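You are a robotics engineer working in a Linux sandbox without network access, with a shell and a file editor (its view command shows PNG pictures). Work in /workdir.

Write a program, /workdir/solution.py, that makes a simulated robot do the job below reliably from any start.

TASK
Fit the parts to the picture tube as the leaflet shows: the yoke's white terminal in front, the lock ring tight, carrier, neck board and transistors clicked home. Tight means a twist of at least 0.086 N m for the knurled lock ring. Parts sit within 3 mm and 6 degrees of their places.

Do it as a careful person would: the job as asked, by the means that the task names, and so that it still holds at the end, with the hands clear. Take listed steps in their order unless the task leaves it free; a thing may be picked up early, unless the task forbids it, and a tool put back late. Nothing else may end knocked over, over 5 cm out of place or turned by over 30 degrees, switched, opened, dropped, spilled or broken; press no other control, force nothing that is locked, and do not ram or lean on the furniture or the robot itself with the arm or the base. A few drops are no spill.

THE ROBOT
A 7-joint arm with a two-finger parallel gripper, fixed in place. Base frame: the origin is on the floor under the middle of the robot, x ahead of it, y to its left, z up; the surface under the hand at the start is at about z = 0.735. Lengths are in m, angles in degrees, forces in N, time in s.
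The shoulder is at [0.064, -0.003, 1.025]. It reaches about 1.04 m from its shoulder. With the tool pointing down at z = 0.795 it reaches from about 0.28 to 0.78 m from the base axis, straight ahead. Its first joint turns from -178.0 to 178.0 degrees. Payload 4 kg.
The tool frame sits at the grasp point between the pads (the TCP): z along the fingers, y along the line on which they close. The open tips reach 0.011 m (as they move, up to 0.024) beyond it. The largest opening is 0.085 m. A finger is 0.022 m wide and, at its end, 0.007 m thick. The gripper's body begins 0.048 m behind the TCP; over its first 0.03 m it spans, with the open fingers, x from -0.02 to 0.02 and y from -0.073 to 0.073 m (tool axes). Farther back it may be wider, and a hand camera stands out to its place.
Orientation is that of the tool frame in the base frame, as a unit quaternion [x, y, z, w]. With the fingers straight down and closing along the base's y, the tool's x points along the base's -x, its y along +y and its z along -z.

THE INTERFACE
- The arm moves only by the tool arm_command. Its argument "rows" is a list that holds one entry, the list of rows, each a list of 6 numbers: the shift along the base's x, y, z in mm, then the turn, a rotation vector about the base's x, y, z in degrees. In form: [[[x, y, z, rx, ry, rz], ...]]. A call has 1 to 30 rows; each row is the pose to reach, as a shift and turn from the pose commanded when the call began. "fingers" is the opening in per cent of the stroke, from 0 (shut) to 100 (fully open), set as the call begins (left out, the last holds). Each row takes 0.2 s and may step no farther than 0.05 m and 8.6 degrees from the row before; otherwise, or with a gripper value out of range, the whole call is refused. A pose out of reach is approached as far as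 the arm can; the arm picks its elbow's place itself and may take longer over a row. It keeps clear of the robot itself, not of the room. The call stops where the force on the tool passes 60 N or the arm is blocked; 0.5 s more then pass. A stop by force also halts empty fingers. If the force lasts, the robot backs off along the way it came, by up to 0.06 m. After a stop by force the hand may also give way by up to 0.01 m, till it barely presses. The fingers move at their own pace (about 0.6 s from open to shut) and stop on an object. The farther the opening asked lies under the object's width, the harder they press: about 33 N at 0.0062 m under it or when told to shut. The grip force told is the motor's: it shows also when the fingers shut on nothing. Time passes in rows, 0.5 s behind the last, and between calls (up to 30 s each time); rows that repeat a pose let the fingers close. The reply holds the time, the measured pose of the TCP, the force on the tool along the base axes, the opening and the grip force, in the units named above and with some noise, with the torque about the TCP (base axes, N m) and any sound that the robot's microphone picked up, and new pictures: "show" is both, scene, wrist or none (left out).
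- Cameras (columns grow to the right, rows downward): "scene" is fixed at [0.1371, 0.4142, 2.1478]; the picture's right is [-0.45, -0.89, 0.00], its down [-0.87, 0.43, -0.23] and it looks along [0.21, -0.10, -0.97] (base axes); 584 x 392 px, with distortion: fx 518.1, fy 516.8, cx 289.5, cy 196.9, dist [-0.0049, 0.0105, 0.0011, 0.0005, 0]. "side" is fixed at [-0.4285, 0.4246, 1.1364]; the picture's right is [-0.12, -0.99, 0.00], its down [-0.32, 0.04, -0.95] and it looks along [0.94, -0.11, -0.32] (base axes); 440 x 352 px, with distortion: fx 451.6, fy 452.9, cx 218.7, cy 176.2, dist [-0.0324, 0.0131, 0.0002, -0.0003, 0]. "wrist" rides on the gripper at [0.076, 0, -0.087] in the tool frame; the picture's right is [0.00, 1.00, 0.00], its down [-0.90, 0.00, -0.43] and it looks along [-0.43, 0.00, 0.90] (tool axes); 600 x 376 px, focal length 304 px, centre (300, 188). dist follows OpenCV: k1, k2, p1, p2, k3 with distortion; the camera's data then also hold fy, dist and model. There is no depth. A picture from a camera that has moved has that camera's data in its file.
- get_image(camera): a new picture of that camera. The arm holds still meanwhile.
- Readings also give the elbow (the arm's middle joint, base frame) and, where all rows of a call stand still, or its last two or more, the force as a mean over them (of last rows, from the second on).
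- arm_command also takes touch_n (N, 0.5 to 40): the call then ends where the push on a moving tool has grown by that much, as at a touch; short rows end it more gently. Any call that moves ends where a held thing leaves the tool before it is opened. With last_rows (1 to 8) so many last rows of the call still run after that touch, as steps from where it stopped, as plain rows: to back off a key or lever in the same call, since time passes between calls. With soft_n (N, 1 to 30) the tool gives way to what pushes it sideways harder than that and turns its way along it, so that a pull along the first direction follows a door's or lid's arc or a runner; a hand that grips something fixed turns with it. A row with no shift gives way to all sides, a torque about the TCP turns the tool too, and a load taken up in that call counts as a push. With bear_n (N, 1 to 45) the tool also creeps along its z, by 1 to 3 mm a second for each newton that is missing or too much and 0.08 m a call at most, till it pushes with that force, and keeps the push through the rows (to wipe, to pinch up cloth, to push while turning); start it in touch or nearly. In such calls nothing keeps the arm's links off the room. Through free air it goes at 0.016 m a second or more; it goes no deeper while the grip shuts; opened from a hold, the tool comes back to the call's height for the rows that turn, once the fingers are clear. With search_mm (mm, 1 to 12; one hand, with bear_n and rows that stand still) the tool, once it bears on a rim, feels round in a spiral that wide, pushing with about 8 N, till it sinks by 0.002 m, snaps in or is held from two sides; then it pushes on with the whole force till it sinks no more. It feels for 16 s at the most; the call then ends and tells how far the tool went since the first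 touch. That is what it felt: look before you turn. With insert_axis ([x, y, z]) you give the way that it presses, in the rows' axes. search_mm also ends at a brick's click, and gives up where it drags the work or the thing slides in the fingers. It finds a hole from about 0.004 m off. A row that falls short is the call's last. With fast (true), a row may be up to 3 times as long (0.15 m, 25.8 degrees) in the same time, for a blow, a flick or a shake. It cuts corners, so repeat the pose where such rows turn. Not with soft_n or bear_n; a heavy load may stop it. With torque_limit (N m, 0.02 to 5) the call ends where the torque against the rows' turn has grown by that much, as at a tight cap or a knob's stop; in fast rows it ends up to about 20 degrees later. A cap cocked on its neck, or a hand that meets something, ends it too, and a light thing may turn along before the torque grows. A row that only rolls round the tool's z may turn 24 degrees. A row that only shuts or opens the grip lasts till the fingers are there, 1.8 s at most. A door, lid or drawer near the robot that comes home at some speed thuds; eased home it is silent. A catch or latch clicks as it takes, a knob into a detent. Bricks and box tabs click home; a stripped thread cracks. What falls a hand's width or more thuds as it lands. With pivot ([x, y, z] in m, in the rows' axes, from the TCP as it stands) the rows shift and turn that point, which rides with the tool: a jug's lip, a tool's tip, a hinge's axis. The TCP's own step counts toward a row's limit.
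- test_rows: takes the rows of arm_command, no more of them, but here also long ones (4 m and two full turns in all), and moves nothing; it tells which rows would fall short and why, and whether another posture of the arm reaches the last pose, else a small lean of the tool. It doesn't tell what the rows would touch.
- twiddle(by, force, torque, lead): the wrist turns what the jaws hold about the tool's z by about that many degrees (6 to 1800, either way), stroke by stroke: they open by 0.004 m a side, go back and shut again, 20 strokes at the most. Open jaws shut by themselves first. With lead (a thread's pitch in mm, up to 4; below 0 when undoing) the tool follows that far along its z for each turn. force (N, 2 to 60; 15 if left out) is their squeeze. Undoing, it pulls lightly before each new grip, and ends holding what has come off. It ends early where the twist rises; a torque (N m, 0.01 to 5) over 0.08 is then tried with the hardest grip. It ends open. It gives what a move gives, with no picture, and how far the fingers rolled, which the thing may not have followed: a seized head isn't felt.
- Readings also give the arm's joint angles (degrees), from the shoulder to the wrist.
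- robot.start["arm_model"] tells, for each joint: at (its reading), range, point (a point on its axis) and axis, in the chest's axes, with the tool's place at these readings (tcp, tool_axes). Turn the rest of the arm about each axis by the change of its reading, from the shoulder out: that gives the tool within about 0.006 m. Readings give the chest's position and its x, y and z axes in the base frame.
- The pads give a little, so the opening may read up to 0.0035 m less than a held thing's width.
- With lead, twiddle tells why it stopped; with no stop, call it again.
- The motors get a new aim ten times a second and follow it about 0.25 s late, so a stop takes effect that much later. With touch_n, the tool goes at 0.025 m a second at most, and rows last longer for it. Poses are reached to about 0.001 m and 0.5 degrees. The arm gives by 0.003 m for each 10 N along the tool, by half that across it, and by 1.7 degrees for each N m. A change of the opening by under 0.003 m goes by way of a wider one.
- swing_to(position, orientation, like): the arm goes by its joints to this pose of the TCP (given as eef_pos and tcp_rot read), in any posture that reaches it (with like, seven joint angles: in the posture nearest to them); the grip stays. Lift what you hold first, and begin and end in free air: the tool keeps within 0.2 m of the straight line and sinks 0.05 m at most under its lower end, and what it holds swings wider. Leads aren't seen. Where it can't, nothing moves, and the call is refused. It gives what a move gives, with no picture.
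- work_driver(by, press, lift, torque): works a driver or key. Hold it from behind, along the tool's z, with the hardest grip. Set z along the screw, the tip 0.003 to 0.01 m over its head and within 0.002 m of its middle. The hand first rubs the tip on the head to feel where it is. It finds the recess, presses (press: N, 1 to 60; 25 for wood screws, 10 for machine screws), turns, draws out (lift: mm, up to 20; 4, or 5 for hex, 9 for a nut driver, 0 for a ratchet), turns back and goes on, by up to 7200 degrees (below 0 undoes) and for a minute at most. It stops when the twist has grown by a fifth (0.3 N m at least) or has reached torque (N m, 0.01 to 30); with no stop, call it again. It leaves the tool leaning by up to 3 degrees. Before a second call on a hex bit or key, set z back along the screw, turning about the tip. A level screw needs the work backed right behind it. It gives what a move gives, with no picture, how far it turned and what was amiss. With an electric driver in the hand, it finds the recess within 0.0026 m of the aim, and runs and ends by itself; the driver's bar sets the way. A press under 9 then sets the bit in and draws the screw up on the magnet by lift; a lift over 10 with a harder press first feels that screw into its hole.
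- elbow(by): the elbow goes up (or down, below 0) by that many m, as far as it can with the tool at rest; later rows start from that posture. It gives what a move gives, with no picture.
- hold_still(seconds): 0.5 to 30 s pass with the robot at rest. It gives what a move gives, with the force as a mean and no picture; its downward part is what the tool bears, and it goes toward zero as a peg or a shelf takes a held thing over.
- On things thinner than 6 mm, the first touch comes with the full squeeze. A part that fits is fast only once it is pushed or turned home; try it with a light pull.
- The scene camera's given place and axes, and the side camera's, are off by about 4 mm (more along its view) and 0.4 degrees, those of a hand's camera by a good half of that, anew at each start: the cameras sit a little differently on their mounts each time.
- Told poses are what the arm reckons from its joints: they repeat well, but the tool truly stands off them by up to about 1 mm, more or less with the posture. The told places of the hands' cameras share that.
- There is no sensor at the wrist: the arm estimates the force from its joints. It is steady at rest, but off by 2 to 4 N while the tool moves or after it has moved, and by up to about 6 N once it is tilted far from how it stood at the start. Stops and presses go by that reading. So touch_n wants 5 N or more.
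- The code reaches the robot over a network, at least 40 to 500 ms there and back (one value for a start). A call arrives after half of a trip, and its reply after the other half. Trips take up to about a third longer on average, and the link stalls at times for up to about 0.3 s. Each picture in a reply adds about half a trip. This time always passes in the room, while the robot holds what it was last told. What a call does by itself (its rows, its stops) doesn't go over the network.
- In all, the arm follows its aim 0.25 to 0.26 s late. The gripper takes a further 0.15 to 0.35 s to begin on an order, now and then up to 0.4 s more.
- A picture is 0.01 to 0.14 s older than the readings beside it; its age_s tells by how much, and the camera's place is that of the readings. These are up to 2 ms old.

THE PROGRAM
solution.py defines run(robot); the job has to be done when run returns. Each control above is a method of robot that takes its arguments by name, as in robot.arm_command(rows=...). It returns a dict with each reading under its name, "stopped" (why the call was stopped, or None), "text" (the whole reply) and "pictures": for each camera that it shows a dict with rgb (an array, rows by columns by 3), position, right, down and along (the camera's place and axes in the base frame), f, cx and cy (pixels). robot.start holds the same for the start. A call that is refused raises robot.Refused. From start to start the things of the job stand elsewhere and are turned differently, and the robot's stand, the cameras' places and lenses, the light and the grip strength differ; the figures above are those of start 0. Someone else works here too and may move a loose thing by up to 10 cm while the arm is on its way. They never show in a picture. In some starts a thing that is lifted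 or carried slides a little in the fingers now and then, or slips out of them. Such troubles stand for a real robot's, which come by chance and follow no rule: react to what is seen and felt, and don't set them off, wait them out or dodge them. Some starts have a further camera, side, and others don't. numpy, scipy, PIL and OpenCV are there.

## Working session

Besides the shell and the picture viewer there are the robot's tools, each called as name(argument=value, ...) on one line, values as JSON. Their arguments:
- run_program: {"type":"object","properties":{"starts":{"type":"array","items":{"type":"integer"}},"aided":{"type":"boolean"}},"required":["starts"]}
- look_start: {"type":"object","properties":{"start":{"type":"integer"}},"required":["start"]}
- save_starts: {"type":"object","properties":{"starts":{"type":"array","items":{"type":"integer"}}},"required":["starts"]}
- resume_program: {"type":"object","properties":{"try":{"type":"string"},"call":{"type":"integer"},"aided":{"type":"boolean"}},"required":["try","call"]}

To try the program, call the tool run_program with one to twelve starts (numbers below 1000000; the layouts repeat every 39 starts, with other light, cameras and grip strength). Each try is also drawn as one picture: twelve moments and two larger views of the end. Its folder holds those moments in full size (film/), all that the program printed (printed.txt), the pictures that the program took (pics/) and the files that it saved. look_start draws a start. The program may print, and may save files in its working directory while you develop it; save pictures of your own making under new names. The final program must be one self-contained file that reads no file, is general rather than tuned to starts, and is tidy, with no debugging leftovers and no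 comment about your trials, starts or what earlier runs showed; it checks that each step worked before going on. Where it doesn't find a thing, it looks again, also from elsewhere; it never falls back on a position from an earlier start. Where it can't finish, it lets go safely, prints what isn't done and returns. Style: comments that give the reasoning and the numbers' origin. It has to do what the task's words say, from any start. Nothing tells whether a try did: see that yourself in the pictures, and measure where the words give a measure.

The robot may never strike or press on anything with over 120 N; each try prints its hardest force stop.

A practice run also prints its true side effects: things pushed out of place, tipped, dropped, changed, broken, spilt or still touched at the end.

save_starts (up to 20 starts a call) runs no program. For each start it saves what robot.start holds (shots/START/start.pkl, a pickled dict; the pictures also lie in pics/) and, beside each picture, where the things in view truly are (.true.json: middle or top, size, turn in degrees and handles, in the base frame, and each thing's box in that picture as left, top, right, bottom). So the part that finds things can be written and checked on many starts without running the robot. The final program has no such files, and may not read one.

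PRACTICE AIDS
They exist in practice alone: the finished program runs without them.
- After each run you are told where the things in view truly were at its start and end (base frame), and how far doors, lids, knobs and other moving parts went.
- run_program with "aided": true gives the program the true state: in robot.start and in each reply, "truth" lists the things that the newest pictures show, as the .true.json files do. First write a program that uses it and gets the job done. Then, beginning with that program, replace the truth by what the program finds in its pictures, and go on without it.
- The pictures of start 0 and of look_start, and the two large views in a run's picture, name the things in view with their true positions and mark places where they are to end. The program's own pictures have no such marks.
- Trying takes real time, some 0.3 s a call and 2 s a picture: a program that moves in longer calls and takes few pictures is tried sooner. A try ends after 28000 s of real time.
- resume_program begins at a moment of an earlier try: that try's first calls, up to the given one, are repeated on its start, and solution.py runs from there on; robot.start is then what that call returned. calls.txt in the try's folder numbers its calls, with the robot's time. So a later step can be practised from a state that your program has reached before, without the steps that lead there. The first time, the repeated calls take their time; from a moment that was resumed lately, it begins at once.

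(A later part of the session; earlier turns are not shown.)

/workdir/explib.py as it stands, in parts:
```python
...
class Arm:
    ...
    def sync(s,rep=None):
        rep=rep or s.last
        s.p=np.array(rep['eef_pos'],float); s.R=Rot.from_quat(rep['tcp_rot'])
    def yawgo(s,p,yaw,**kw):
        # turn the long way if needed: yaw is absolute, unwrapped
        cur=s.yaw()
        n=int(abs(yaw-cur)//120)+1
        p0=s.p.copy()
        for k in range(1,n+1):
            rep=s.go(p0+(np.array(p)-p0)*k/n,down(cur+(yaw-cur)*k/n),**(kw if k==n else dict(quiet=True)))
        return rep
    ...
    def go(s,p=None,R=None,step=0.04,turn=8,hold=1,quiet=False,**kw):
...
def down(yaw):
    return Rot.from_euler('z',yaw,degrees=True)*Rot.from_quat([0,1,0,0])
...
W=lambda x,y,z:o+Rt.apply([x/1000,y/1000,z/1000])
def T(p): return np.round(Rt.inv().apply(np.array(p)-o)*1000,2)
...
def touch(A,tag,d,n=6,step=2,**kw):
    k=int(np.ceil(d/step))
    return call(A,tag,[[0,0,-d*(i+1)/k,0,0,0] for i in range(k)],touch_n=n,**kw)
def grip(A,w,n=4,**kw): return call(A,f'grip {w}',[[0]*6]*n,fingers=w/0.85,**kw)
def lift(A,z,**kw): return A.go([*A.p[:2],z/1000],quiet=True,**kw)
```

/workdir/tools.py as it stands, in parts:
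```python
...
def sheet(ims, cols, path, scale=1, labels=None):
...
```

View /workdir/tmp/a.png

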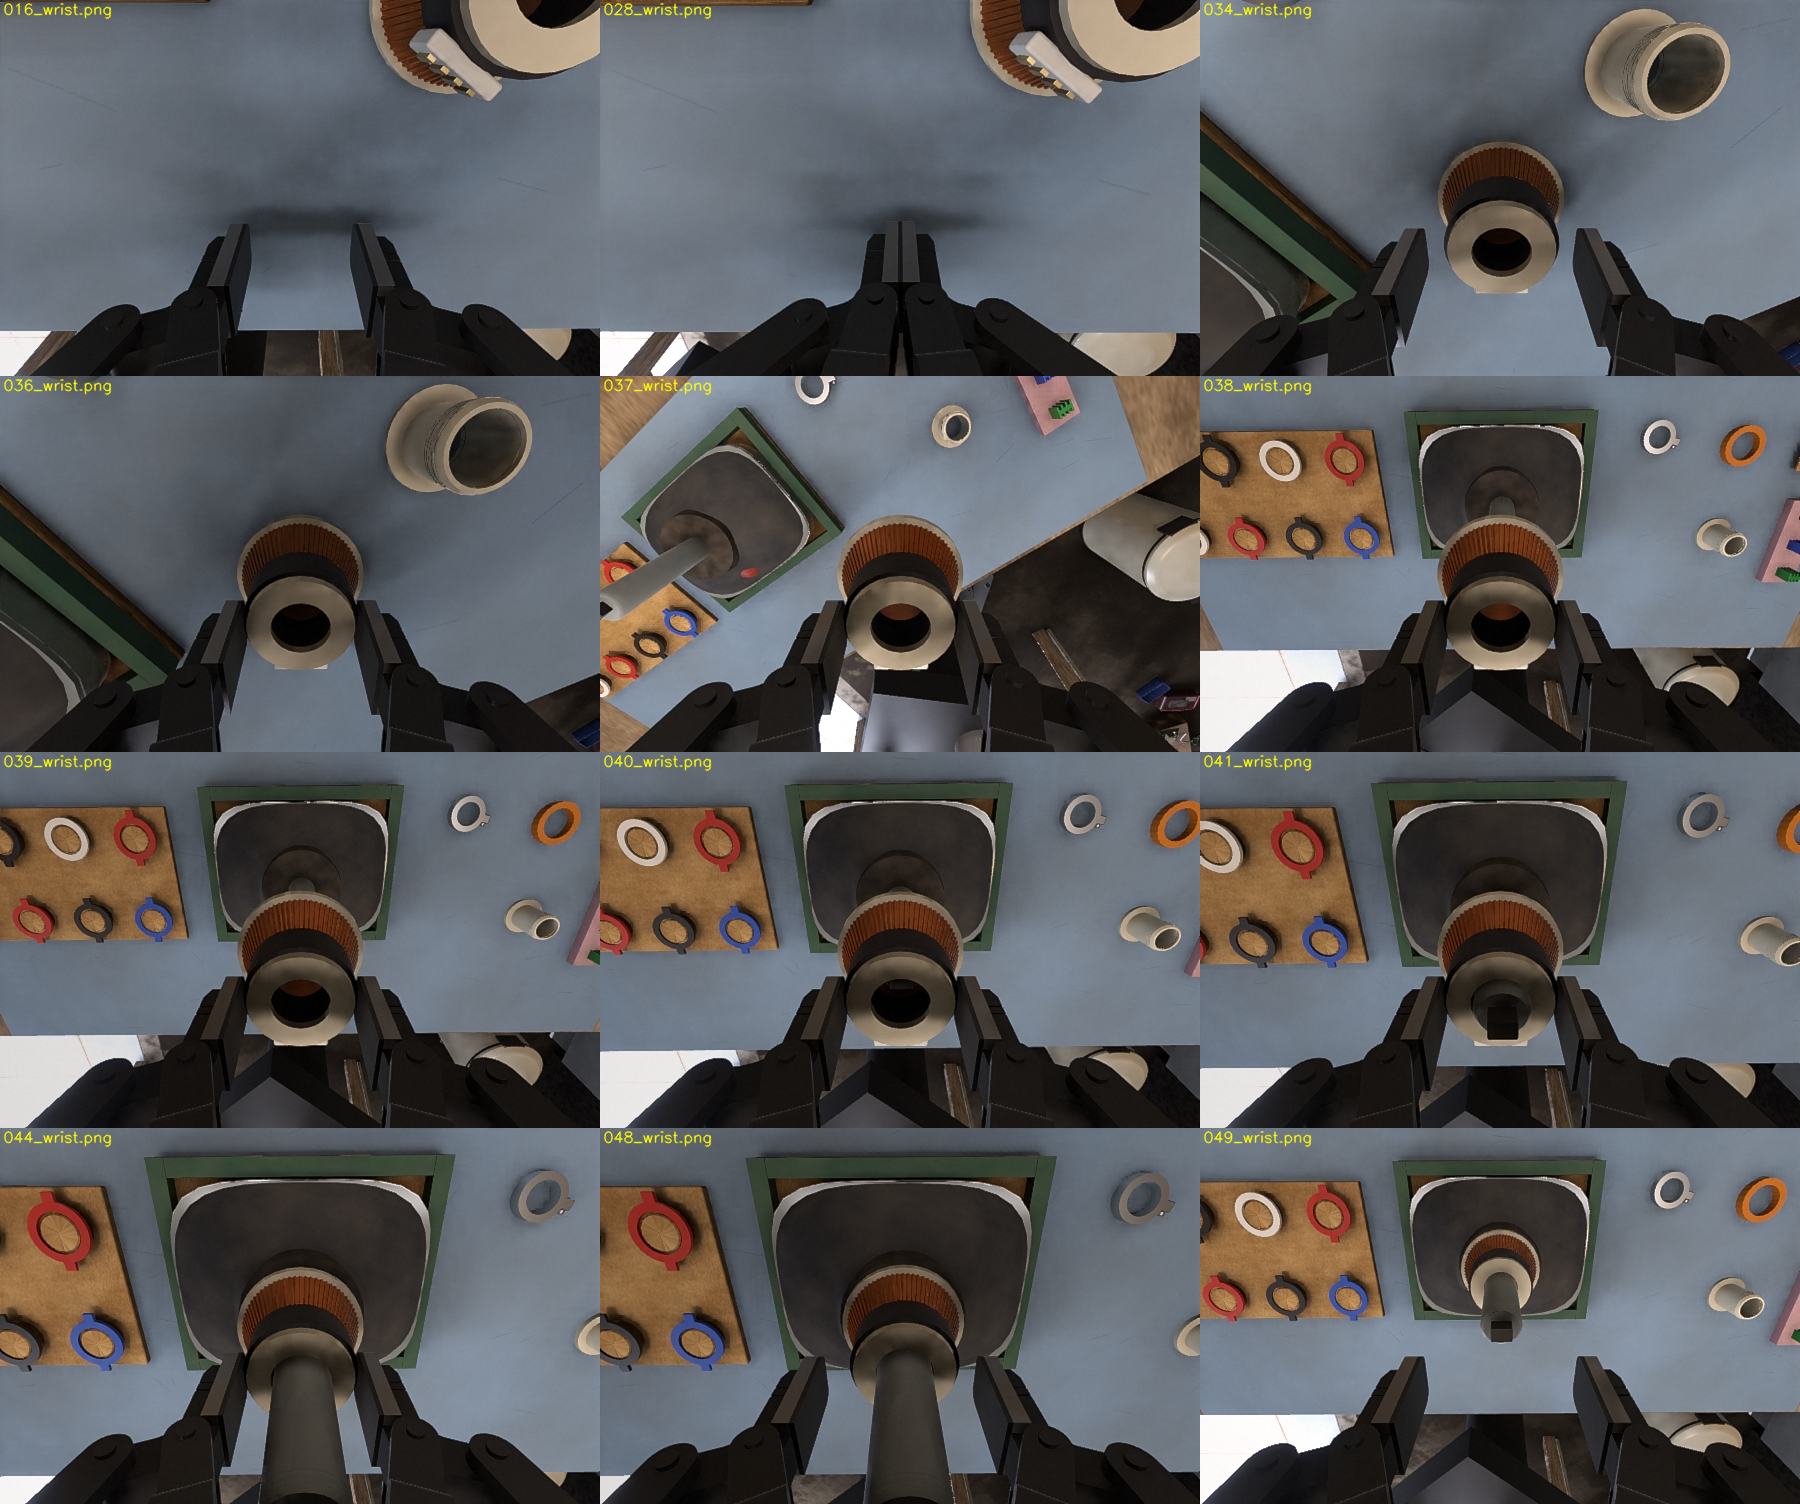

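```bash
cd /workdir; tail -2 runs/005_start5/calls.txt; cat >> explib.py <<'EOF'
np.set_printoptions(suppress=True)
def say(tag,rep):
    extra=[l[:150] for l in rep['text'].split('\n') if l.split(':')[0] not in('t','eef_pos','tcp_rot','ft_force','ft_torque','width','finger_force','joint angles','elbow','chest position','chest axes') and 'joints allow' not in l and not l.startswith('stopped')]
    print(tag,T(rep['eef_pos']),'F',rep['ft_force'],'T',rep['ft_torque'],'w',rep['width'],rep['finger_force'],'stop:',rep['stopped'] and rep['stopped'][:70],extra)
def fine(A,p,R,**kw):
    A.go(p,R,quiet=True,hold=2)
    for k in range(3):
        e=p-np.array(A.last['eef_pos']); w=R*Rot.from_quat(A.last['tcp_rot']).inv()
        print('  fine',np.round(e*1000,2),np.round(np.degrees(w.as_rotvec()),2))
        if np.linalg.norm(e)<0.00025: break
        A.go(A.p+e,w*A.R,quiet=True,hold=1)
    if kw: A.go(quiet=True,hold=0,**kw)
def tr(A,name): print([(t['name'],T(t['centre']),t['yaw'],t['tilt'],t['foot_top_z']) for t in A.last.get('truth',[]) if name in t['name']])
NX,NY=-0.8,-1.1
EOF
cat > e4.py <<'EOF'
def run(robot):
    A=Arm(robot)
    # clamp: lug at -13 deg; lug toward the camera
    A.yawgo(W(173.5,53.1,1000),-135-13-90,fingers=50/0.85)
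    fine(A,W(173.5,53.1,747.5+23.4),down(-238),show='wrist')
    grip(A,0,show='wrist')
    lift(A,1000)
    fine(A,W(NX,NY,990),down(-225),show='wrist')
    for k in range(4):
        r=touch(A,'clamp',30,show='wrist')
        if r['stopped']: break
    grip(A,48,show='wrist'); lift(A,1000,show='wrist'); tr(A,'clamp')
    A.yawgo(W(267.2,-60.55,1000),-135,fingers=45/0.85)
    fine(A,W(267.2,-60.55,788-14+23.9),down(-135),show='wrist')
    grip(A,0,show='wrist')
    lift(A,1020)
    fine(A,W(NX,NY,1010),down(-135),show='wrist')
    for k in range(4):
        r=touch(A,'carrier',30,show='wrist')
        if r['stopped']: break
    tr(A,'carrier')
    for n in (10,15,20,30):
        r=touch(A,f'carrier {n}',10,n=n,step=1,show='wrist'); tr(A,'carrier')
        if 'click' in r['text']: break
    grip(A,45,show='wrist'); lift(A,1000,show='wrist'); tr(A,'')
    A.yawgo(W(-240.7,-56.8,1000),-135,fingers=56/0.85)
    fine(A,W(-240.7,-56.8,762+22.6),down(-135),show='wrist')
    grip(A,0,show='wrist')
    lift(A,1000)
    fine(A,W(NX,NY,985),down(-135),show='wrist')
    for k in range(4):
        r=touch(A,'ring',30,show='wrist')
        if r['stopped']: break
    grip(A,52,show='wrist'); lift(A,1000,show='wrist'); tr(A,'black')
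EOF
cat explib.py e4.py > solution.py
```

```text
38 89.0 s arm_command
39 89.2 s get_image
```

resume_program(try="005_start5", call=39, aided=true)

```text
start 5: the program ran to its end; ended at 197 s after 57 calls; force stops 0; side effects: none; picture: runs/006_start5/film.png
truly, at the start (base frame, m): picture tube middle [0.439, 0.419, 0.848], turned -45.0 degrees; deflection yoke middle [0.514, 0.231, 0.769], turned -80.0 degrees; yoke clamp middle [0.602, 0.333, 0.751], turned -58.0 degrees; black magnet ring middle [0.244, 0.662, 0.765], turned -45.0 degrees; black magnet ring middle [0.23, 0.549, 0.765], turned -45.0 degrees; white spacer ring middle [0.131, 0.648, 0.765], turned -45.0 degrees; red magnet ring middle [0.344, 0.563, 0.765], turned -45.0 degrees; red magnet ring middle [0.181, 0.598, 0.765], turned -45.0 degrees; white spacer ring middle [0.294, 0.613, 0.765], turned -45.0 degrees; blue magnet ring middle [0.28, 0.5, 0.765], turned -45.0 degrees; blue magnet ring middle [0.195, 0.712, 0.765], turned -45.0 degrees; ring carrier middle [0.587, 0.187, 0.767], turned -45.0 degrees; knurled lock ring middle [0.661, 0.261, 0.751], turned -45.0 degrees; neck board middle [0.73, 0.193, 0.757], turned -45.0 degrees; red gun transistor middle [0.675, 0.138, 0.765], turned -45.0 degrees; green gun transistor middle [0.622, 0.084, 0.765], turned -45.0 degrees
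truly, at the end (base frame, m): picture tube middle [0.439, 0.419, 0.848], turned -45.0 degrees; deflection yoke middle [0.439, 0.419, 0.861], turned -44.0 degrees; yoke clamp middle [0.441, 0.417, 0.889], turned -45.0 degrees; black magnet ring middle [0.244, 0.662, 0.765], turned -45.0 degrees; black magnet ring middle [0.439, 0.419, 0.9], turned -45.0 degrees; white spacer ring middle [0.131, 0.648, 0.765], turned -45.0 degrees; red magnet ring middle [0.344, 0.563, 0.765], turned -45.0 degrees; red magnet ring middle [0.181, 0.598, 0.765], turned -45.0 degrees; white spacer ring middle [0.294, 0.613, 0.765], turned -45.0 degrees; blue magnet ring middle [0.28, 0.5, 0.765], turned -45.0 degrees; blue magnet ring middle [0.195, 0.712, 0.765], turned -45.0 degrees; ring carrier middle [0.439, 0.419, 0.915], turned -45.0 degrees; knurled lock ring middle [0.661, 0.261, 0.751], turned -45.0 degrees; neck board middle [0.73, 0.193, 0.757], turned -45.0 degrees; red gun transistor middle [0.675, 0.138, 0.765], turned -45.0 degrees; green gun transistor middle [0.622, 0.084, 0.765], turned -45.0 degrees
be', array([  0.,   0., 848.]), -45.0, 0, [0.746, 0.951]), ('deflection yoke', array([  0.,   0., 861.]), -44.0, 0, [0.838, 0.884]), ('yoke clamp', array([  2.83,   0.  , 889.  ]), -45.0, 0, [0.884, 0.894]), ('black magnet ring', array([-309.71,   33.94,  765.  ]), -45.0, 0, [0.764, 0.767]), ('black magnet ring', array([-239.71,  -55.86,  765.  ]), -45.0, 0, [0.764, 0.767]), ('white spacer ring', array([-379.72,  -55.86,  765.  ]), -45.0, 0, [0.764, 0.767]), ('red magnet ring', array([-169.  ,   34.65,  765.  ]), -45.0, 0, [0.764, 0.767]), ('red magnet ring', array([-309.01,  -55.86,  765.  ]), -45.0, 0, [0.764, 0.767]), ('white spacer ring', array([-239.71,   34.65,  765.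  ]), -45.0, 0, [0.764, 0.767]), ('blue magnet ring', array([-169.71,  -55.15,  765.  ]), -45.0, 0, [0.764, 0.767]), ('blue magnet ring', array([-379.72,   34.65,  765.  ]), -45.0, 0, [0.764, 0.767]), ('ring carrier', array([  0.,   0., 915.]), -45.0, 0, [0.894, 0.936]), ('knurled lock ring', array([268.7 ,  45.25, 751.  ]), -45.0, 0, [0.746, 0.756]), ('neck board', array([365.57,  45.96, 757.  ]), -45.0, 0, [0.746, 0.767]), ('red gun transistor', array([365.57, -31.82, 765.  ]), -45.0, 0, [0.752, 0.778]), ('green gun transistor', array([ 366.28, -107.48,  765.  ]), -45.0, 0, [0.752, 0.778])]
go [0.2286 0.549  1.    ] err mm [-0.9  0.9 -0.7] deg [-0.3  0.  -0.1] F [1.3, 1.3, 1.2] w 0.0559 j [81.5, 39.4, 18.4, 59.3, -11.5, 83.2, -20.8]
  fine [ 0.84 -0.66  0.6 ] [ 0.15 -0.06  0.23]
  fine [-0.06 -0.06 -0.7 ] [ 0.15 -0.06  0.23]
  fine [0.04 0.24 0.4 ] [ 0.26 -0.02 -0.28]
grip 0 [-240.7   -56.29  784.7 ] F [0.0, 0.3, -1.1] T [-0.25, 0.05, -0.08] w 0.0421 39.1 stop: None ['mean force: [-0.25, 0.31, -1.01]']
  fine [ 0.86 -0.61  0.4 ] [ 0.41 -0.08  0.44]
  fine [-0.34  0.19 -0.8 ] [ 0.06  0.15 -0.03]
  fine [ 0.16 -0.21  0.9 ] [-0.32 -0.13 -0.03]
ring [ -1.13  -0.99 955.  ] F [-1.5, 2.4, 0.9] T [-0.46, -0.16, 0.05] w 0.0421 38.7 stop: None []
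ring [ -0.57  -0.85 925.2 ] F [-2.0, 0.5, 0.5] T [-0.13, -0.29, -0.02] w 0.0421 39.1 stop: None []
ring [ -0.78  -0.92 920.3 ] F [-2.0, 0.7, 3.1] T [-0.05, -0.21, -0.01] w 0.0421 38.5 stop: stopped in row 6: the force on the tool changed by as much as was aske []
grip 52 [ -0.49  -0.64 920.2 ] F [-1.0, 1.5, 1.4] T [-0.13, -0.17, -0.04] w 0.0529 0.0 stop: None ['mean force: [-1.02, 1.55, 1.66]']
[('black magnet ring', array([-309.71,   33.94,  765.  ]), -45.0, 0, [0.764, 0.767]), ('black magnet ring', array([  0.,   0., 900.]), -45.0, 0, [0.898, 0.901])]
```

```bash
cd /workdir; cut -c1-260 runs/006_start5/printed.txt | head -42; tail -1 runs/006_start5/calls.txt; python3 -c "
from tools import *
fs=sorted(glob.glob('runs/006_start5/pics/*wrist.png'))
print(len(fs),[f[-13:-10] for f in fs])
fs=fs[-28:]
ims=[np.array(Image.open(f).convert('RGB'))[100:376,170:430] for f in fs]
sheet(ims,7,'tmp/a.png',labels=[f[-13:] for f in fs])
"
```

```text
go [0.5992 0.3339 1.    ] err mm [-0.4  0.6 -0.7] deg [ 0.1 -0.1  0.1] F [-2.1, 0.0, -0.2] w 0.0504 j [44.0, 51.6, 40.6, 40.0, -30.9, 95.2, -77.0]
  fine [ 1.03 -0.24  0.  ] [-0.1   0.06 -0.2 ]
  fine [-0.57 -0.14  0.5 ] [-0.14  0.21  0.31]
  fine [ 0.43 -0.04  0.  ] [ 0.3  -0.17 -0.2 ]
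grip 0 [173.1   53.88 771.4 ] F [1.8, -1.4, -0.3] T [0.25, 0.29, -0.01] w 0.0324 38.5 stop: None ['mean force: [1.65, -1.17, -0.3]']
  fine [ 1.26 -0.61  0.4 ] [-0.17  0.19  0.03]
  fine [-0.44  0.19  0.  ] [ 0.12 -0.3   0.18]
  fine [-0.34 -0.01 -0.5 ] [-0.17  0.19 -0.33]
clamp [  0.78  -0.35 959.5 ] F [4.0, 0.8, 1.5] T [-0.27, 0.13, -0.1] w 0.0324 38.9 stop: None []
clamp [  0.71  -0.71 930.  ] F [4.2, 1.5, 0.7] T [-0.19, -0.11, -0.17] w 0.0324 39.0 stop: None []
clamp [  0.35  -0.49 909.2 ] F [1.7, -0.4, 2.7] T [-0.26, -0.05, 0.01] w 0.0324 38.9 stop: stopped in row 13: the force on the tool changed by as much as was ask []
grip 48 [ -1.27  -1.56 909.  ] F [0.2, 1.0, 0.5] T [-0.23, 0.09, -0.07] w 0.0483 0.1 stop: None ['mean force: [0.58, 0.61, 1.29]']
[('yoke clamp', array([  3.54,  -0.71, 889.  ]), -45.0, 0, [0.884, 0.894])]
go [0.5851 0.1872 1.    ] err mm [-1.1 -0.   0.2] deg [-0.3  0.   0.3] F [-0.9, 2.2, -0.4] w 0.0455 j [30.4, 36.6, 21.2, 64.7, -12.3, 80.9, 34.1]
  fine [1.62 0.05 0.2 ] [ 0.36  0.03 -0.18]
  fine [-0.48 -0.35 -0.3 ] [-0.41  0.08 -0.18]
  fine [ 0.42 -0.15 -0.2 ] [ 0.36  0.03 -0.18]
grip 0 [267.14 -60.67 797.7 ] F [0.0, -0.8, 2.6] T [0.18, -0.02, 0.01] w 0.0288 38.8 stop: None ['mean force: [-0.25, -0.35, 2.2]']
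  fine [ 1.56 -0.51  0.1 ] [ 0.09 -0.21 -0.18]
  fine [-0.34  0.19  0.1 ] [ 0.15 -0.06 -0.18]
  fine [-0.14 -0.01 -0.2 ] [-0.13  0.32 -0.03]
carrier [ -0.49  -1.2  979.8 ] F [0.8, -2.0, 2.7] T [-0.31, 0.02, 0.09] w 0.0288 38.9 stop: None []
carrier [ -0.49  -1.48 950.2 ] F [1.2, -0.6, 2.4] T [-0.31, -0.18, -0.03] w 0.0288 38.7 stop: None []
carrier [  0.    -1.56 945.6 ] F [1.0, 0.3, 1.4] T [-0.13, -0.15, -0.07] w 0.0288 38.6 stop: stopped in row 6: the force on the tool changed by as much as was aske ['heard: snap']
[('ring carrier', array([  0.,   0., 915.]), -45.0, 0, [0.894, 0.936])]
carrier 10 [ -0.07  -1.48 945.6 ] F [1.4, -0.7, 1.0] T [-0.2, -0.15, -0.05] w 0.0288 38.8 stop: stopped in row 8: the force on the tool changed by as much as was aske []
[('ring carrier', array([  0.,   0., 915.]), -45.0, 0, [0.894, 0.936])]
carrier 15 [ -0.07  -1.48 945.6 ] F [1.0, 0.3, 0.4] T [-0.12, 0.01, -0.03] w 0.0288 38.8 stop: stopped in row 10: the force on the tool changed by as much as was ask []
[('ring carrier', array([  0.,   0., 915.]), -45.0, 0, [0.894, 0.936])]
carrier 20 [ -0.14  -1.56 945.5 ] F [-1.1, -3.7, 13.8] T [-0.34, 0.25, -0.01] w 0.0288 38.9 stop: None []
[('ring carrier', array([  0.,   0., 915.]), -45.0, 0, [0.894, 0.936])]
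carrier 30 [ -0.28  -1.13 943.8 ] F [-4.1, -6.0, 26.4] T [-0.49, 0.12, -0.07] w 0.0288 39.0 stop: None []
[('ring carrier', array([  0.,   0., 915.]), -45.0, 0, [0.894, 0.936])]
grip 45 [ -0.35  -1.2  943.8 ] F [-1.9, 2.5, 0.2] T [-0.52, -0.19, -0.06] w 0.0449 0.0 stop: None ['mean force: [-1.74, 2.11, 0.34]']
[('picture tube', array([  0.,   0., 848.]), -45.0, 0, [0.746, 0.951]), ('deflection yoke', array([  0.,   0., 861.]), -44.0, 0, [0.838, 0.884]), ('yoke clamp', array([  2.83,   0.  , 889.  ]), -45.0, 0, [0.884, 0.894]), ('black magnet ring', array([-309.71,  
go [0.2286 0.549  1.    ] err mm [-0.9  0.9 -0.7] deg [-0.3  0.  -0.1] F [1.3, 1.3, 1.2] w 0.0559 j [81.5, 39.4, 18.4, 59.3, -11.5, 83.2, -20.8]
  fine [ 0.84 -0.66  0.6 ] [ 0.15 -0.06  0.23]
  fine [-0.06 -0.06 -0.7 ] [ 0.15 -0.06  0.23]
  fine [0.04 0.24 0.4 ] [ 0.26 -0.02 -0.28]
grip 0 [-240.7   -56.29  784.7 ] F [0.0, 0.3, -1.1] T [-0.25, 0.05, -0.08] w 0.0421 39.1 stop: None ['mean force: [-0.25, 0.31, -1.01]']
  fine [ 0.86 -0.61  0.4 ] [ 0.41 -0.08  0.44]
  fine [-0.34  0.19 -0.8 ] [ 0.06  0.15 -0.03]
96 196.6 s arm_command
28 ['060', '061', '068', '069', '071', '072', '074', '075', '082', '083', '089', '091', '092', '093', '095', '096', '097', '098', '100', '101', '108', '109', '116', '117', '118', '120', '121', '122']
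```

View /workdir/tmp/a.png

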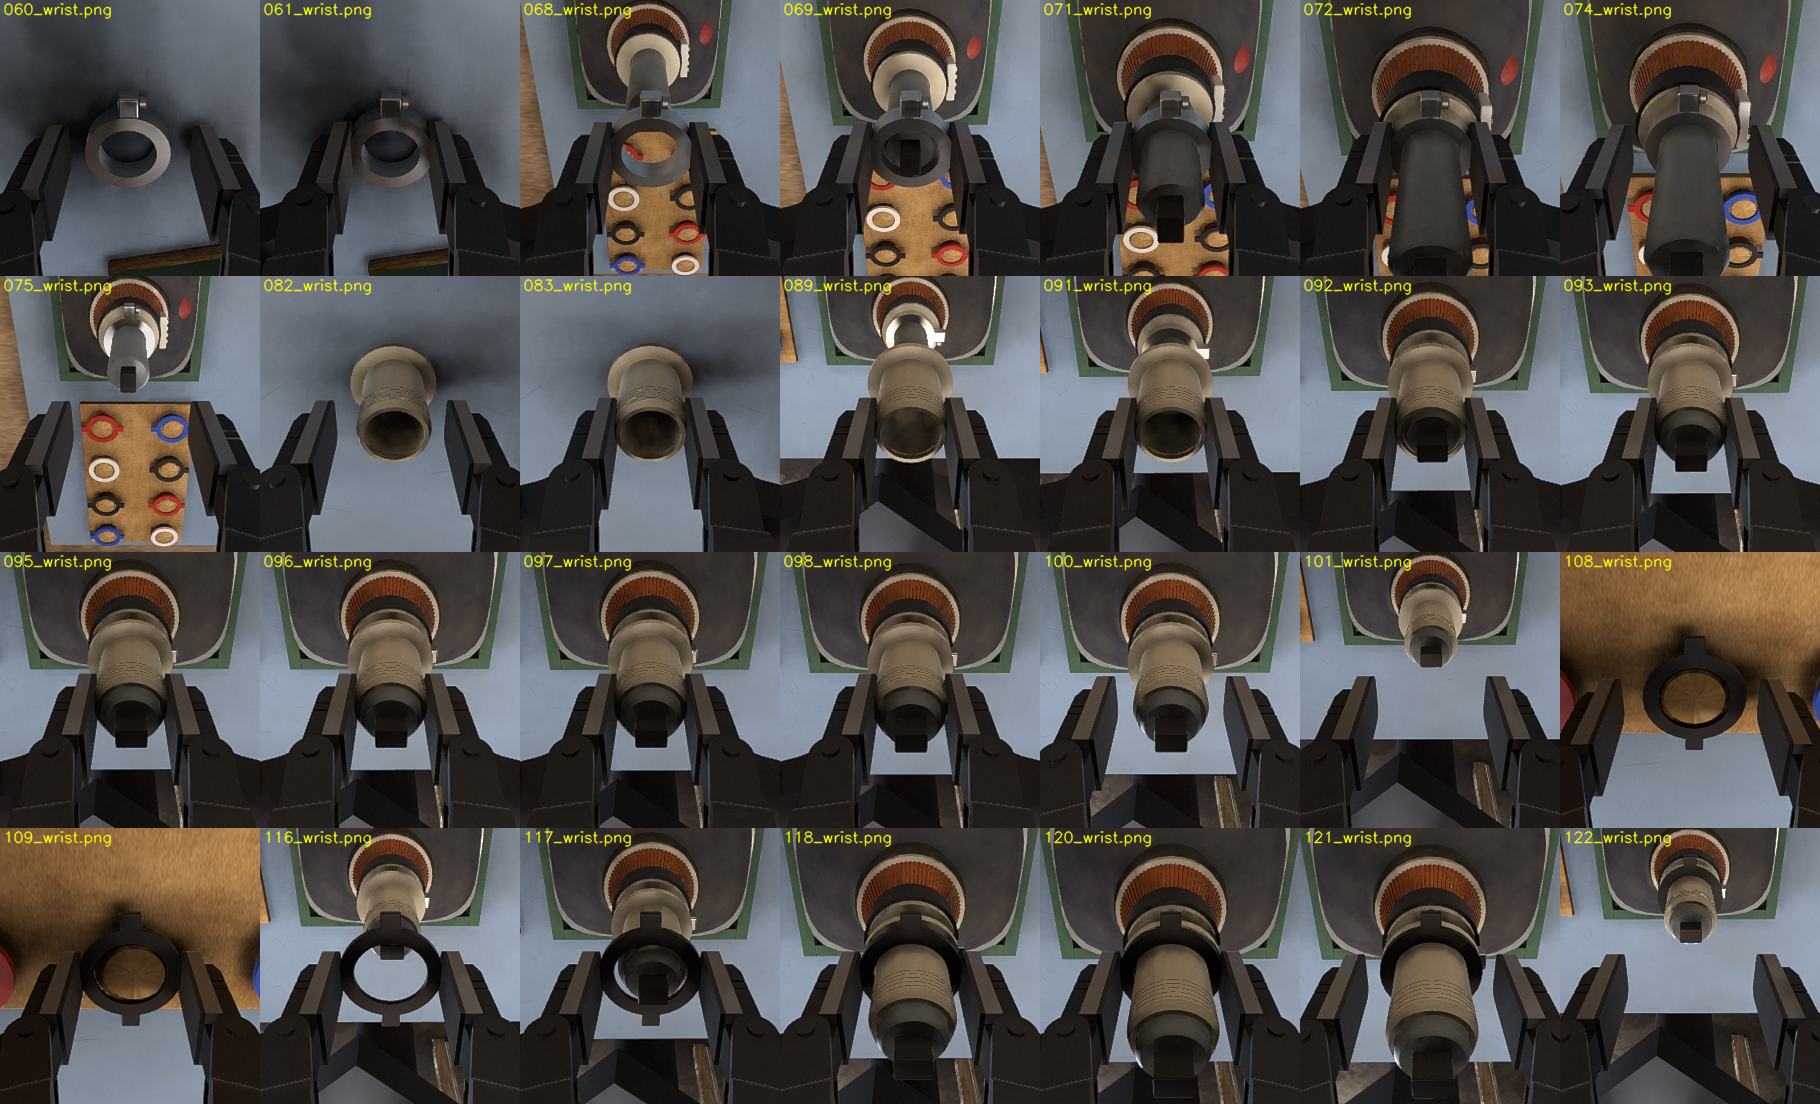

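```bash
cd /workdir; cat >> explib.py <<'EOF'
def fine(A,p,R,**kw):
    A.go(p,R,quiet=True,hold=2)
    L=[]
    for k in range(3):
        e=p-np.array(A.last['eef_pos']); w=R*Rot.from_quat(A.last['tcp_rot']).inv()
        L.append(np.round(e*1000,1).tolist())
        if np.linalg.norm(e[:2])<0.0003: break
        A.go(A.p+e*0.6,Rot.from_rotvec(w.as_rotvec()*0.5)*A.R,quiet=True,hold=1)
    print('  fine',L)
    if kw: A.go(quiet=True,hold=0,**kw)
def tr(A,name): print([(t['name'][:9],T(t['centre']).round(0).tolist(),t['yaw'],t['tilt'],t['foot_top_z']) for t in A.last.get('truth',[]) if name in t['name'] and t['centre'][2]>0.8])
EOF
cat > e5.py <<'EOF'
def run(robot):
    A=Arm(robot)
    for k,(x,y) in enumerate([(-310,35),(-240,35),(-170,35),(-310,-55),(-380,-55),(-170,-55),(-380,35)]):
        x-=0.7;y-=1.7
        A.go(W(x,y,1000),down(-135),fingers=54/0.85,quiet=True)
        fine(A,W(x,y,762+22.6),down(-135))
        grip(A,0)
        lift(A,1000)
        fine(A,W(NX,NY,975),down(-135),show='wrist')
        touch(A,'ring',60,step=2)
        grip(A,50); lift(A,1000,show='wrist')
    tr(A,'')
    A.go(W(266.9,44.45,1000),down(-135),fingers=56/0.85,quiet=True)
    fine(A,W(266.9,44.45,747.5+22.6),down(-135),show='wrist')
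    grip(A,0,show='wrist')
    lift(A,1000)
    fine(A,W(NX,NY,975),down(-135),show='wrist')
    touch(A,'lock',30,step=1,show='wrist'); tr(A,'lock')
EOF
cat explib.py e5.py > solution.py
```

```text
(no output)
```

resume_program(try="006_start5", call=96, aided=true)

```text
start 5: the program ran to its end; ended at 391 s after 101 calls; force stops 0; side effects: crt lock is still touched; picture: runs/007_start5/film.png
truly, at the start (base frame, m): picture tube middle [0.439, 0.419, 0.848], turned -45.0 degrees; deflection yoke middle [0.514, 0.231, 0.769], turned -80.0 degrees; yoke clamp middle [0.602, 0.333, 0.751], turned -58.0 degrees; black magnet ring middle [0.244, 0.662, 0.765], turned -45.0 degrees; black magnet ring middle [0.23, 0.549, 0.765], turned -45.0 degrees; white spacer ring middle [0.131, 0.648, 0.765], turned -45.0 degrees; red magnet ring middle [0.344, 0.563, 0.765], turned -45.0 degrees; red magnet ring middle [0.181, 0.598, 0.765], turned -45.0 degrees; white spacer ring middle [0.294, 0.613, 0.765], turned -45.0 degrees; blue magnet ring middle [0.28, 0.5, 0.765], turned -45.0 degrees; blue magnet ring middle [0.195, 0.712, 0.765], turned -45.0 degrees; ring carrier middle [0.587, 0.187, 0.767], turned -45.0 degrees; knurled lock ring middle [0.661, 0.261, 0.751], turned -45.0 degrees; neck board middle [0.73, 0.193, 0.757], turned -45.0 degrees; red gun transistor middle [0.675, 0.138, 0.765], turned -45.0 degrees; green gun transistor middle [0.622, 0.084, 0.765], turned -45.0 degrees
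truly, at the end (base frame, m): picture tube middle [0.44, 0.418, 0.848], turned -45.0 degrees; deflection yoke middle [0.439, 0.419, 0.861], turned -45.0 degrees; yoke clamp middle [0.442, 0.416, 0.889], turned -44.0 degrees; black magnet ring middle [0.44, 0.419, 0.903], turned -44.0 degrees; black magnet ring middle [0.44, 0.418, 0.9], turned -44.0 degrees; white spacer ring middle [0.439, 0.419, 0.914], turned -45.0 degrees; red magnet ring middle [0.439, 0.419, 0.908], turned -44.0 degrees; red magnet ring middle [0.439, 0.419, 0.911], turned -45.0 degrees; white spacer ring middle [0.44, 0.419, 0.905], turned -44.0 degrees; blue magnet ring middle [0.439, 0.419, 0.917], turned -44.0 degrees; blue magnet ring middle [0.326, 0.524, 0.755], turned 131.0 degrees; ring carrier middle [0.44, 0.418, 0.915], turned -44.0 degrees; knurled lock ring middle [0.44, 0.418, 0.933], turned -45.0 degrees; neck board middle [0.73, 0.193, 0.757], turned -45.0 degrees; red gun transistor middle [0.675, 0.138, 0.765], turned -45.0 degrees; green gun transistor middle [0.622, 0.084, 0.765], turned -45.0 degrees
xes: [[1.0, 0.0, 0.0003], [0.0, 1.0, -0.0002], [-0.0003, 0.0002, 1.0]]
SHORT t: 360.4 | eef_pos: [0.4365, 0.4213, 0.9803] | tcp_rot: [0.923, 0.384, 0.006, -0.001] | ft_force: [-10.3, 15.1, 13.9] | ft_torque: [-0.39, -0.24, 0.07] | width: 0.0421 | finger_force: 38.6 | joint angles: [56.1, 37.5, 15.7, 66.0, -9.6, 77.0, 3.6] | elbow: [0.2081, 0.211, 1.3569] | joints allow a turn about the tool's z of: [200.0, -200.0] | chest position: [-0.0004, 0.0002, 1.0248] | chest axes: [[1.0, 0.0, 0.0005], [0.0, 1.0, -0.0002], [-0.0005, 0.0002, 1.0]]
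  fine [[6.1, -8.3, -4.9], [3.4, -5.7, -6.1], [1.2, -2.5, -5.3]]
ring [-11.74  -0.99 978.1 ] F [-6.9, 8.7, -2.3] T [0.0, 0.2, 0.0] w 0.0421 38.5 stop: stopped in row 4: the force on the tool changed by as much as was aske []
grip 50 [-11.95  -1.06 978.  ] F [-0.3, 0.1, 0.3] T [-0.03, 0.11, -0.01] w 0.0504 0.0 stop: None ['mean force: [-2.21, 3.28, -1.27]']
SHORT t: 367.1 | eef_pos: [0.4362, 0.4213, 1.001] | tcp_rot: [0.924, 0.383, 0.003, 0.001] | ft_force: [0.5, -0.7, 0.0] | ft_torque: [-0.06, 0.09, -0.01] | width: 0.0504 | finger_force: 0.0 | joint angles: [55.8, 37.2, 15.4, 62.7, -9.1, 81.0, 3.0] | elbow: [0.208, 0.2081, 1.359] | joints allow a turn about the tool's z of: [200.0, -190.0] | chest position: [0.0001, 0.0002, 1.0247] | chest axes: [[1.0, 0.0, 0.0], [0.0, 1.0, 0.0], [0.0, 0.0, 1.0]]
[('picture t', [1.0, 0.0, 848.0], -45.0, 0, [0.746, 0.951]), ('deflectio', [0.0, 0.0, 861.0], -45.0, 0, [0.838, 0.884]), ('yoke clam', [4.0, 0.0, 889.0], -44.0, 0, [0.884, 0.894]), ('black mag', [1.0, 1.0, 903.0], -44.0, 0, [0.901, 0.904]), ('black mag', [1.0, 0.0, 900.0], -44.0, 0, [0.898, 0.901]), ('white spa', [0.0, 0.0, 914.0], -45.0, 0, [0.913, 0.916]), ('red magne', [0.0, 0.0, 908.0], -44.0, 0, [0.907, 0.91]), ('red magne', [0.0, 0.0, 911.0], -45.0, 0, [0.91, 0.913]), ('white spa', [1.0, 1.0, 905.0], -44.0, 0, [0.904, 0.907]), ('blue magn', [0.0, 0.0, 917.0], -44.0, 0, [0.916, 0.919]), ('ring carr', [1.0, 0.0, 915.0], -44.0, 0, [0.894, 0.936])]
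  fine [[0.6, -1.1, 0.8], [-0.5, -0.2, -0.9], [-0.4, -0.2, -0.6]]
grip 0 [267.14  44.12 769.9 ] F [-0.9, 2.5, 0.8] T [-0.35, 0.03, -0.01] w 0.0421 39.8 stop: None ['mean force: [-0.87, 2.41, 1.05]']
  fine [[-0.0, -0.7, -0.2], [-0.2, -0.6, -0.2], [0.2, -0.0, 0.0]]
lock [  0.57  -1.56 951.  ] F [-0.5, -1.9, 1.5] T [-0.15, -0.18, 0.09] w 0.0421 38.4 stop: stopped in row 25: the force on the tool changed by as much as was ask []
[('knurled l', [1.0, 0.0, 933.0], -45.0, 0, [0.928, 0.938])]
```

```bash
cd /workdir; cut -c1-330 runs/007_start5/printed.txt | head -48; tail -1 runs/007_start5/calls.txt
```

```text
SHORT t: 199.2 | eef_pos: [0.2494, 0.6529, 0.9996] | tcp_rot: [0.924, 0.383, 0.002, -0.003] | ft_force: [0.5, 1.4, 0.2] | ft_torque: [-0.39, 0.13, -0.1] | width: 0.0536 | finger_force: 0.1 | joint angles: [74.0, 66.1, 16.6, 2.2, -16.4, 111.5, -28.3] | elbow: [0.172, 0.3689, 1.194] | out of reach, approached as far as the arm can
  fine [[-0.1, 0.8, 0.6], [-0.7, -0.1, 0.4], [-0.7, -0.1, 0.4]]
grip 0 [-311.27   32.81  785.5 ] F [-0.1, -0.1, 1.3] T [-0.22, 0.08, -0.09] w 0.0421 39.0 stop: None ['mean force: [-0.09, -0.34, 0.01]']
SHORT t: 209.1 | eef_pos: [0.2417, 0.6609, 0.9829] | tcp_rot: [0.924, 0.383, 0.0, -0.002] | ft_force: [0.6, -0.3, -0.2] | ft_torque: [-0.05, 0.05, -0.04] | width: 0.0421 | finger_force: 38.6 | joint angles: [74.8, 67.4, 16.3, 2.4, -16.2, 110.2, -29.1] | elbow: [0.1679, 0.374, 1.185] | out of reach, approached as far as the arm c
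  fine [[-0.3, -0.0, 0.7], [-0.2, -0.1, -0.4]]
ring [ -0.57  -1.41 922.9 ] F [-0.1, 1.0, 1.2] T [-0.33, 0.18, 0.09] w 0.0421 38.6 stop: stopped in row 29: the force on the tool changed by as much as was ask []
grip 50 [ -0.49  -1.34 923.  ] F [-0.8, 1.2, 0.0] T [-0.32, 0.06, 0.02] w 0.0497 0.0 stop: None ['mean force: [-0.36, 1.18, 0.08]']
  fine [[0.4, -0.5, 0.3], [-0.8, 0.3, 0.1], [0.4, -0.7, -0.1]]
grip 0 [-240.35   33.45  784.6 ] F [-0.4, 1.6, 0.4] T [-0.28, -0.08, -0.05] w 0.0421 38.2 stop: None ['mean force: [-0.53, 1.56, 0.18]']
  fine [[0.2, 0.1, 0.0]]
ring [ -0.99  -0.71 926.1 ] F [-1.1, 3.1, 1.0] T [-0.54, -0.18, -0.07] w 0.0421 38.0 stop: stopped in row 28: the force on the tool changed by as much as was ask []
grip 50 [ -0.99  -0.71 926.1 ] F [-1.2, 2.6, -0.2] T [-0.45, -0.22, -0.1] w 0.0497 0.1 stop: None ['mean force: [-1.17, 2.81, 0.06]']
  fine [[0.3, 0.4, 0.6], [-0.3, -0.2, 0.1]]
grip 0 [-170.77   33.59  784.8 ] F [0.1, 0.2, -0.6] T [-0.09, 0.14, 0.07] w 0.0421 38.6 stop: None ['mean force: [0.0, 0.05, -0.62]']
  fine [[0.4, 0.6, 0.2], [-0.6, -0.0, 0.2], [-0.5, -0.0, 0.1]]
ring [ -1.06  -1.06 928.9 ] F [0.3, 0.6, 3.1] T [-0.23, -0.06, 0.03] w 0.0421 38.9 stop: stopped in row 26: the force on the tool changed by as much as was ask []
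grip 50 [ -1.06  -1.06 928.9 ] F [0.2, 0.0, 2.1] T [-0.06, 0.01, 0.01] w 0.0497 0.0 stop: None ['mean force: [0.43, 0.26, 2.39]']
  fine [[0.1, 0.2, 0.7]]
grip 0 [-310.7   -56.85  784.3 ] F [-2.4, -1.2, 1.1] T [0.05, -0.19, -0.07] w 0.0421 38.5 stop: None ['mean force: [-2.14, -1.09, 1.04]']
  fine [[0.5, 0.4, 0.2], [0.6, 0.2, 0.0], [-0.3, -0.3, -0.1]]
ring [ -0.99  -1.13 931.7 ] F [-0.3, 1.3, 0.9] T [-0.31, 0.18, -0.11] w 0.0421 38.4 stop: stopped in row 25: the force on the tool changed by as much as was ask []
grip 50 [ -1.06  -1.06 931.7 ] F [0.1, 1.7, 0.4] T [-0.34, 0.19, -0.14] w 0.0508 0.0 stop: None ['mean force: [-0.06, 1.37, 0.47]']
  fine [[-0.1, 0.3, 0.4], [-0.2, 0.1, 0.0]]
grip 0 [-380.99  -56.14  784.5 ] F [0.4, 1.6, -1.2] T [-0.19, 0.09, -0.01] w 0.0421 38.4 stop: None ['mean force: [0.36, 1.85, -0.78]']
  fine [[0.1, 0.5, 0.6], [-0.1, -0.4, -0.2], [-0.1, -0.5, -0.4]]
ring [ -0.99  -0.57 934.4 ] F [0.5, 1.5, 1.5] T [-0.26, 0.08, 0.0] w 0.0421 38.0 stop: stopped in row 24: the force on the tool changed by as much as was ask []
grip 50 [ -0.99  -0.57 934.4 ] F [-0.2, 1.1, 0.8] T [-0.16, 0.06, 0.0] w 0.0497 0.1 stop: None ['mean force: [-0.05, 1.45, 0.9]']
  fine [[0.1, 0.5, 0.6], [0.1, 0.5, 0.4], [0.2, 0.3, -0.8]]
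grip 0 [-170.55  -56.43  784.5 ] F [-1.6, -0.4, 1.7] T [0.0, -0.1, 0.06] w 0.0421 39.2 stop: None ['mean force: [-1.4, -0.24, 1.26]']
  fine [[0.5, 1.2, 0.4], [-0.1, 0.2, 0.1]]
ring [ -0.71  -0.71 937.9 ] F [-0.5, 1.2, 1.5] T [-0.23, -0.03, -0.2] w 0.0421 39.1 stop: stopped in row 22: the force on the tool changed by as much as was ask []
grip 50 [ -0.64  -0.78 937.9 ] F [-0.6, 1.1, 0.6] T [-0.2, 0.05, -0.2] w 0.0497 0.1 stop: None ['mean force: [-0.52, 1.23, 0.7]']
SHORT t: 347.8 | eef_pos: [0.2396, 0.6554, 0.9991] | tcp_rot: [0.924, 0.384, 0.002, -0.001] | ft_force: [1.2, 0.4, -2.0] | ft_torque: [-0.02, 0.14, -0.11] | width: 0.0536 | finger_force: 0.1 | joint angles: [74.8, 66.6, 11.5, 1.2, -11.2, 112.0, -29.3] | elbow: [0.167, 0.3721, 1.1911] | out of reach, approached as far as the arm 
  fine [[-0.0, -0.1, -0.2]]
grip 0 [-380.71   33.23  784.9 ] F [-0.8, 0.9, -1.9] T [-0.24, -0.21, -0.07] w 0.0421 38.5 stop: None ['mean force: [-0.59, 0.94, -1.92]']
SHORT t: 354.7 | eef_pos: [0.192, 0.709, 0.868] | tcp_rot: [0.923, 0.384, 0.001, -0.003] | ft_force: [0.6, -0.1, -0.8] | ft_torque: [0.0, 0.05, -0.02] | width: 0.0421 | finger_force: 38.7 | joint angles: [79.5, 77.1, 14.8, 1.5, -14.7, 101.0, -33.9] | elbow: [0.14, 0.403, 1.117] | out of reach, approached as far as the arm can: r
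SHORT t: 358.3 | eef_pos: [0.4316, 0.4271, 0.9799] | tcp_rot: [0.922, 0.388, 0.001, -0.007] | ft_force: [-8.3, 11.9, 3.5] | mean force: [-7.63, 12.16, 4.36] | ft_torque: [-0.1, -0.03, -0.09] | width: 0.0421 | finger_force: 38.9 | joint angles: [56.2, 37.8, 15.3, 65.4, -10.3, 77.5, 3.8] | elbow: [0.2091, 0.212, 1.356] | joints al
SHORT t: 360.4 | eef_pos: [0.4365, 0.4213, 0.9803] | tcp_rot: [0.923, 0.384, 0.006, -0.001] | ft_force: [-10.3, 15.1, 13.9] | ft_torque: [-0.39, -0.24, 0.07] | width: 0.0421 | finger_force: 38.6 | joint angles: [56.1, 37.5, 15.7, 66.0, -9.6, 77.0, 3.6] | elbow: [0.2081, 0.211, 1.3569] | joints allow a turn about the tool's z of:
  fine [[6.1, -8.3, -4.9], [3.4, -5.7, -6.1], [1.2, -2.5, -5.3]]
ring [-11.74  -0.99 978.1 ] F [-6.9, 8.7, -2.3] T [0.0, 0.2, 0.0] w 0.0421 38.5 stop: stopped in row 4: the force on the tool changed by as much as was aske []
grip 50 [-11.95  -1.06 978.  ] F [-0.3, 0.1, 0.3] T [-0.03, 0.11, -0.01] w 0.0504 0.0 stop: None ['mean force: [-2.21, 3.28, -1.27]']
SHORT t: 367.1 | eef_pos: [0.4362, 0.4213, 1.001] | tcp_rot: [0.924, 0.383, 0.003, 0.001] | ft_force: [0.5, -0.7, 0.0] | ft_torque: [-0.06, 0.09, -0.01] | width: 0.0504 | finger_force: 0.0 | joint angles: [55.8, 37.2, 15.4, 62.7, -9.1, 81.0, 3.0] | elbow: [0.208, 0.2081, 1.359] | joints allow a turn about the tool's z of: [200.0
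[('picture t', [1.0, 0.0, 848.0], -45.0, 0, [0.746, 0.951]), ('deflectio', [0.0, 0.0, 861.0], -45.0, 0, [0.838, 0.884]), ('yoke clam', [4.0, 0.0, 889.0], -44.0, 0, [0.884, 0.894]), ('black mag', [1.0, 1.0, 903.0], -44.0, 0, [0.901, 0.904]), ('black mag', [1.0, 0.0, 900.0], -44.0, 0, [0.898, 0.901]), ('white spa', [0.0, 0.0, 914.
  fine [[0.6, -1.1, 0.8], [-0.5, -0.2, -0.9], [-0.4, -0.2, -0.6]]
grip 0 [267.14  44.12 769.9 ] F [-0.9, 2.5, 0.8] T [-0.35, 0.03, -0.01] w 0.0421 39.8 stop: None ['mean force: [-0.87, 2.41, 1.05]']
  fine [[-0.0, -0.7, -0.2], [-0.2, -0.6, -0.2], [0.2, -0.0, 0.0]]
lock [  0.57  -1.56 951.  ] F [-0.5, -1.9, 1.5] T [-0.15, -0.18, 0.09] w 0.0421 38.4 stop: stopped in row 25: the force on the tool changed by as much as was ask []
[('knurled l', [1.0, 0.0, 933.0], -45.0, 0, [0.928, 0.938])]
197 390.4 s arm_command
```

```bash
cd /workdir; grep -n -E " 34[0-9]\.| 35[0-5]\." runs/007_start5/calls.txt; cat > e6.py <<'EOF'
def run(robot):
    A=Arm(robot)
    say('start',robot.start)
    A.go(W(-330,10,860),down(-135),fingers=54/0.85,quiet=True)
    A.go(W(-380.7,33.3,820),down(-135),quiet=True)
    fine(A,W(-380.7,33.3,762+22.6),down(-135))
    grip(A,0)
    lift(A,820); A.go(W(-150,-30,1000),quiet=True); A.go(W(0,0,1000),quiet=True)
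    fine(A,W(NX,NY,975),down(-135),show='wrist')
    touch(A,'ring',60,step=2)
    grip(A,50); lift(A,1000,show='wrist')
    tr(A,'')
    A.go(W(266.9,44.45,1000),down(-135),fingers=56/0.85,quiet=True)
    fine(A,W(266.9,44.45,748+22.6),down(-135),show='wrist')
    grip(A,0,show='wrist')
    lift(A,1000); A.go(W(0,0,1000),quiet=True)
    fine(A,W(NX,NY,975),down(-135),show='wrist')
    touch(A,'lock',30,step=1,show='wrist'); tr(A,'lock')
    for k in range(5):
        r=robot.twiddle(by=360,force=15,torque=0.12,lead=2); A.last=r; A.sync()
        say('tw',r); print(r['text'].split('chest axes')[1][60:], r['joint angles'])
        A.last=robot.get_image(camera='wrist'); tr(A,'lock'); tr(A,'blue')
        A.last=r
        if r['stopped']: break
EOF
cat explib.py e6.py > solution.py
```

```text
170:170 341.7 s arm_command
171:171 343.3 s arm_command
172:172 344.5 s arm_command
173:173 347.8 s arm_command
174:174 350.2 s arm_command
175:175 352.2 s arm_command
176:176 354.7 s arm_command
```

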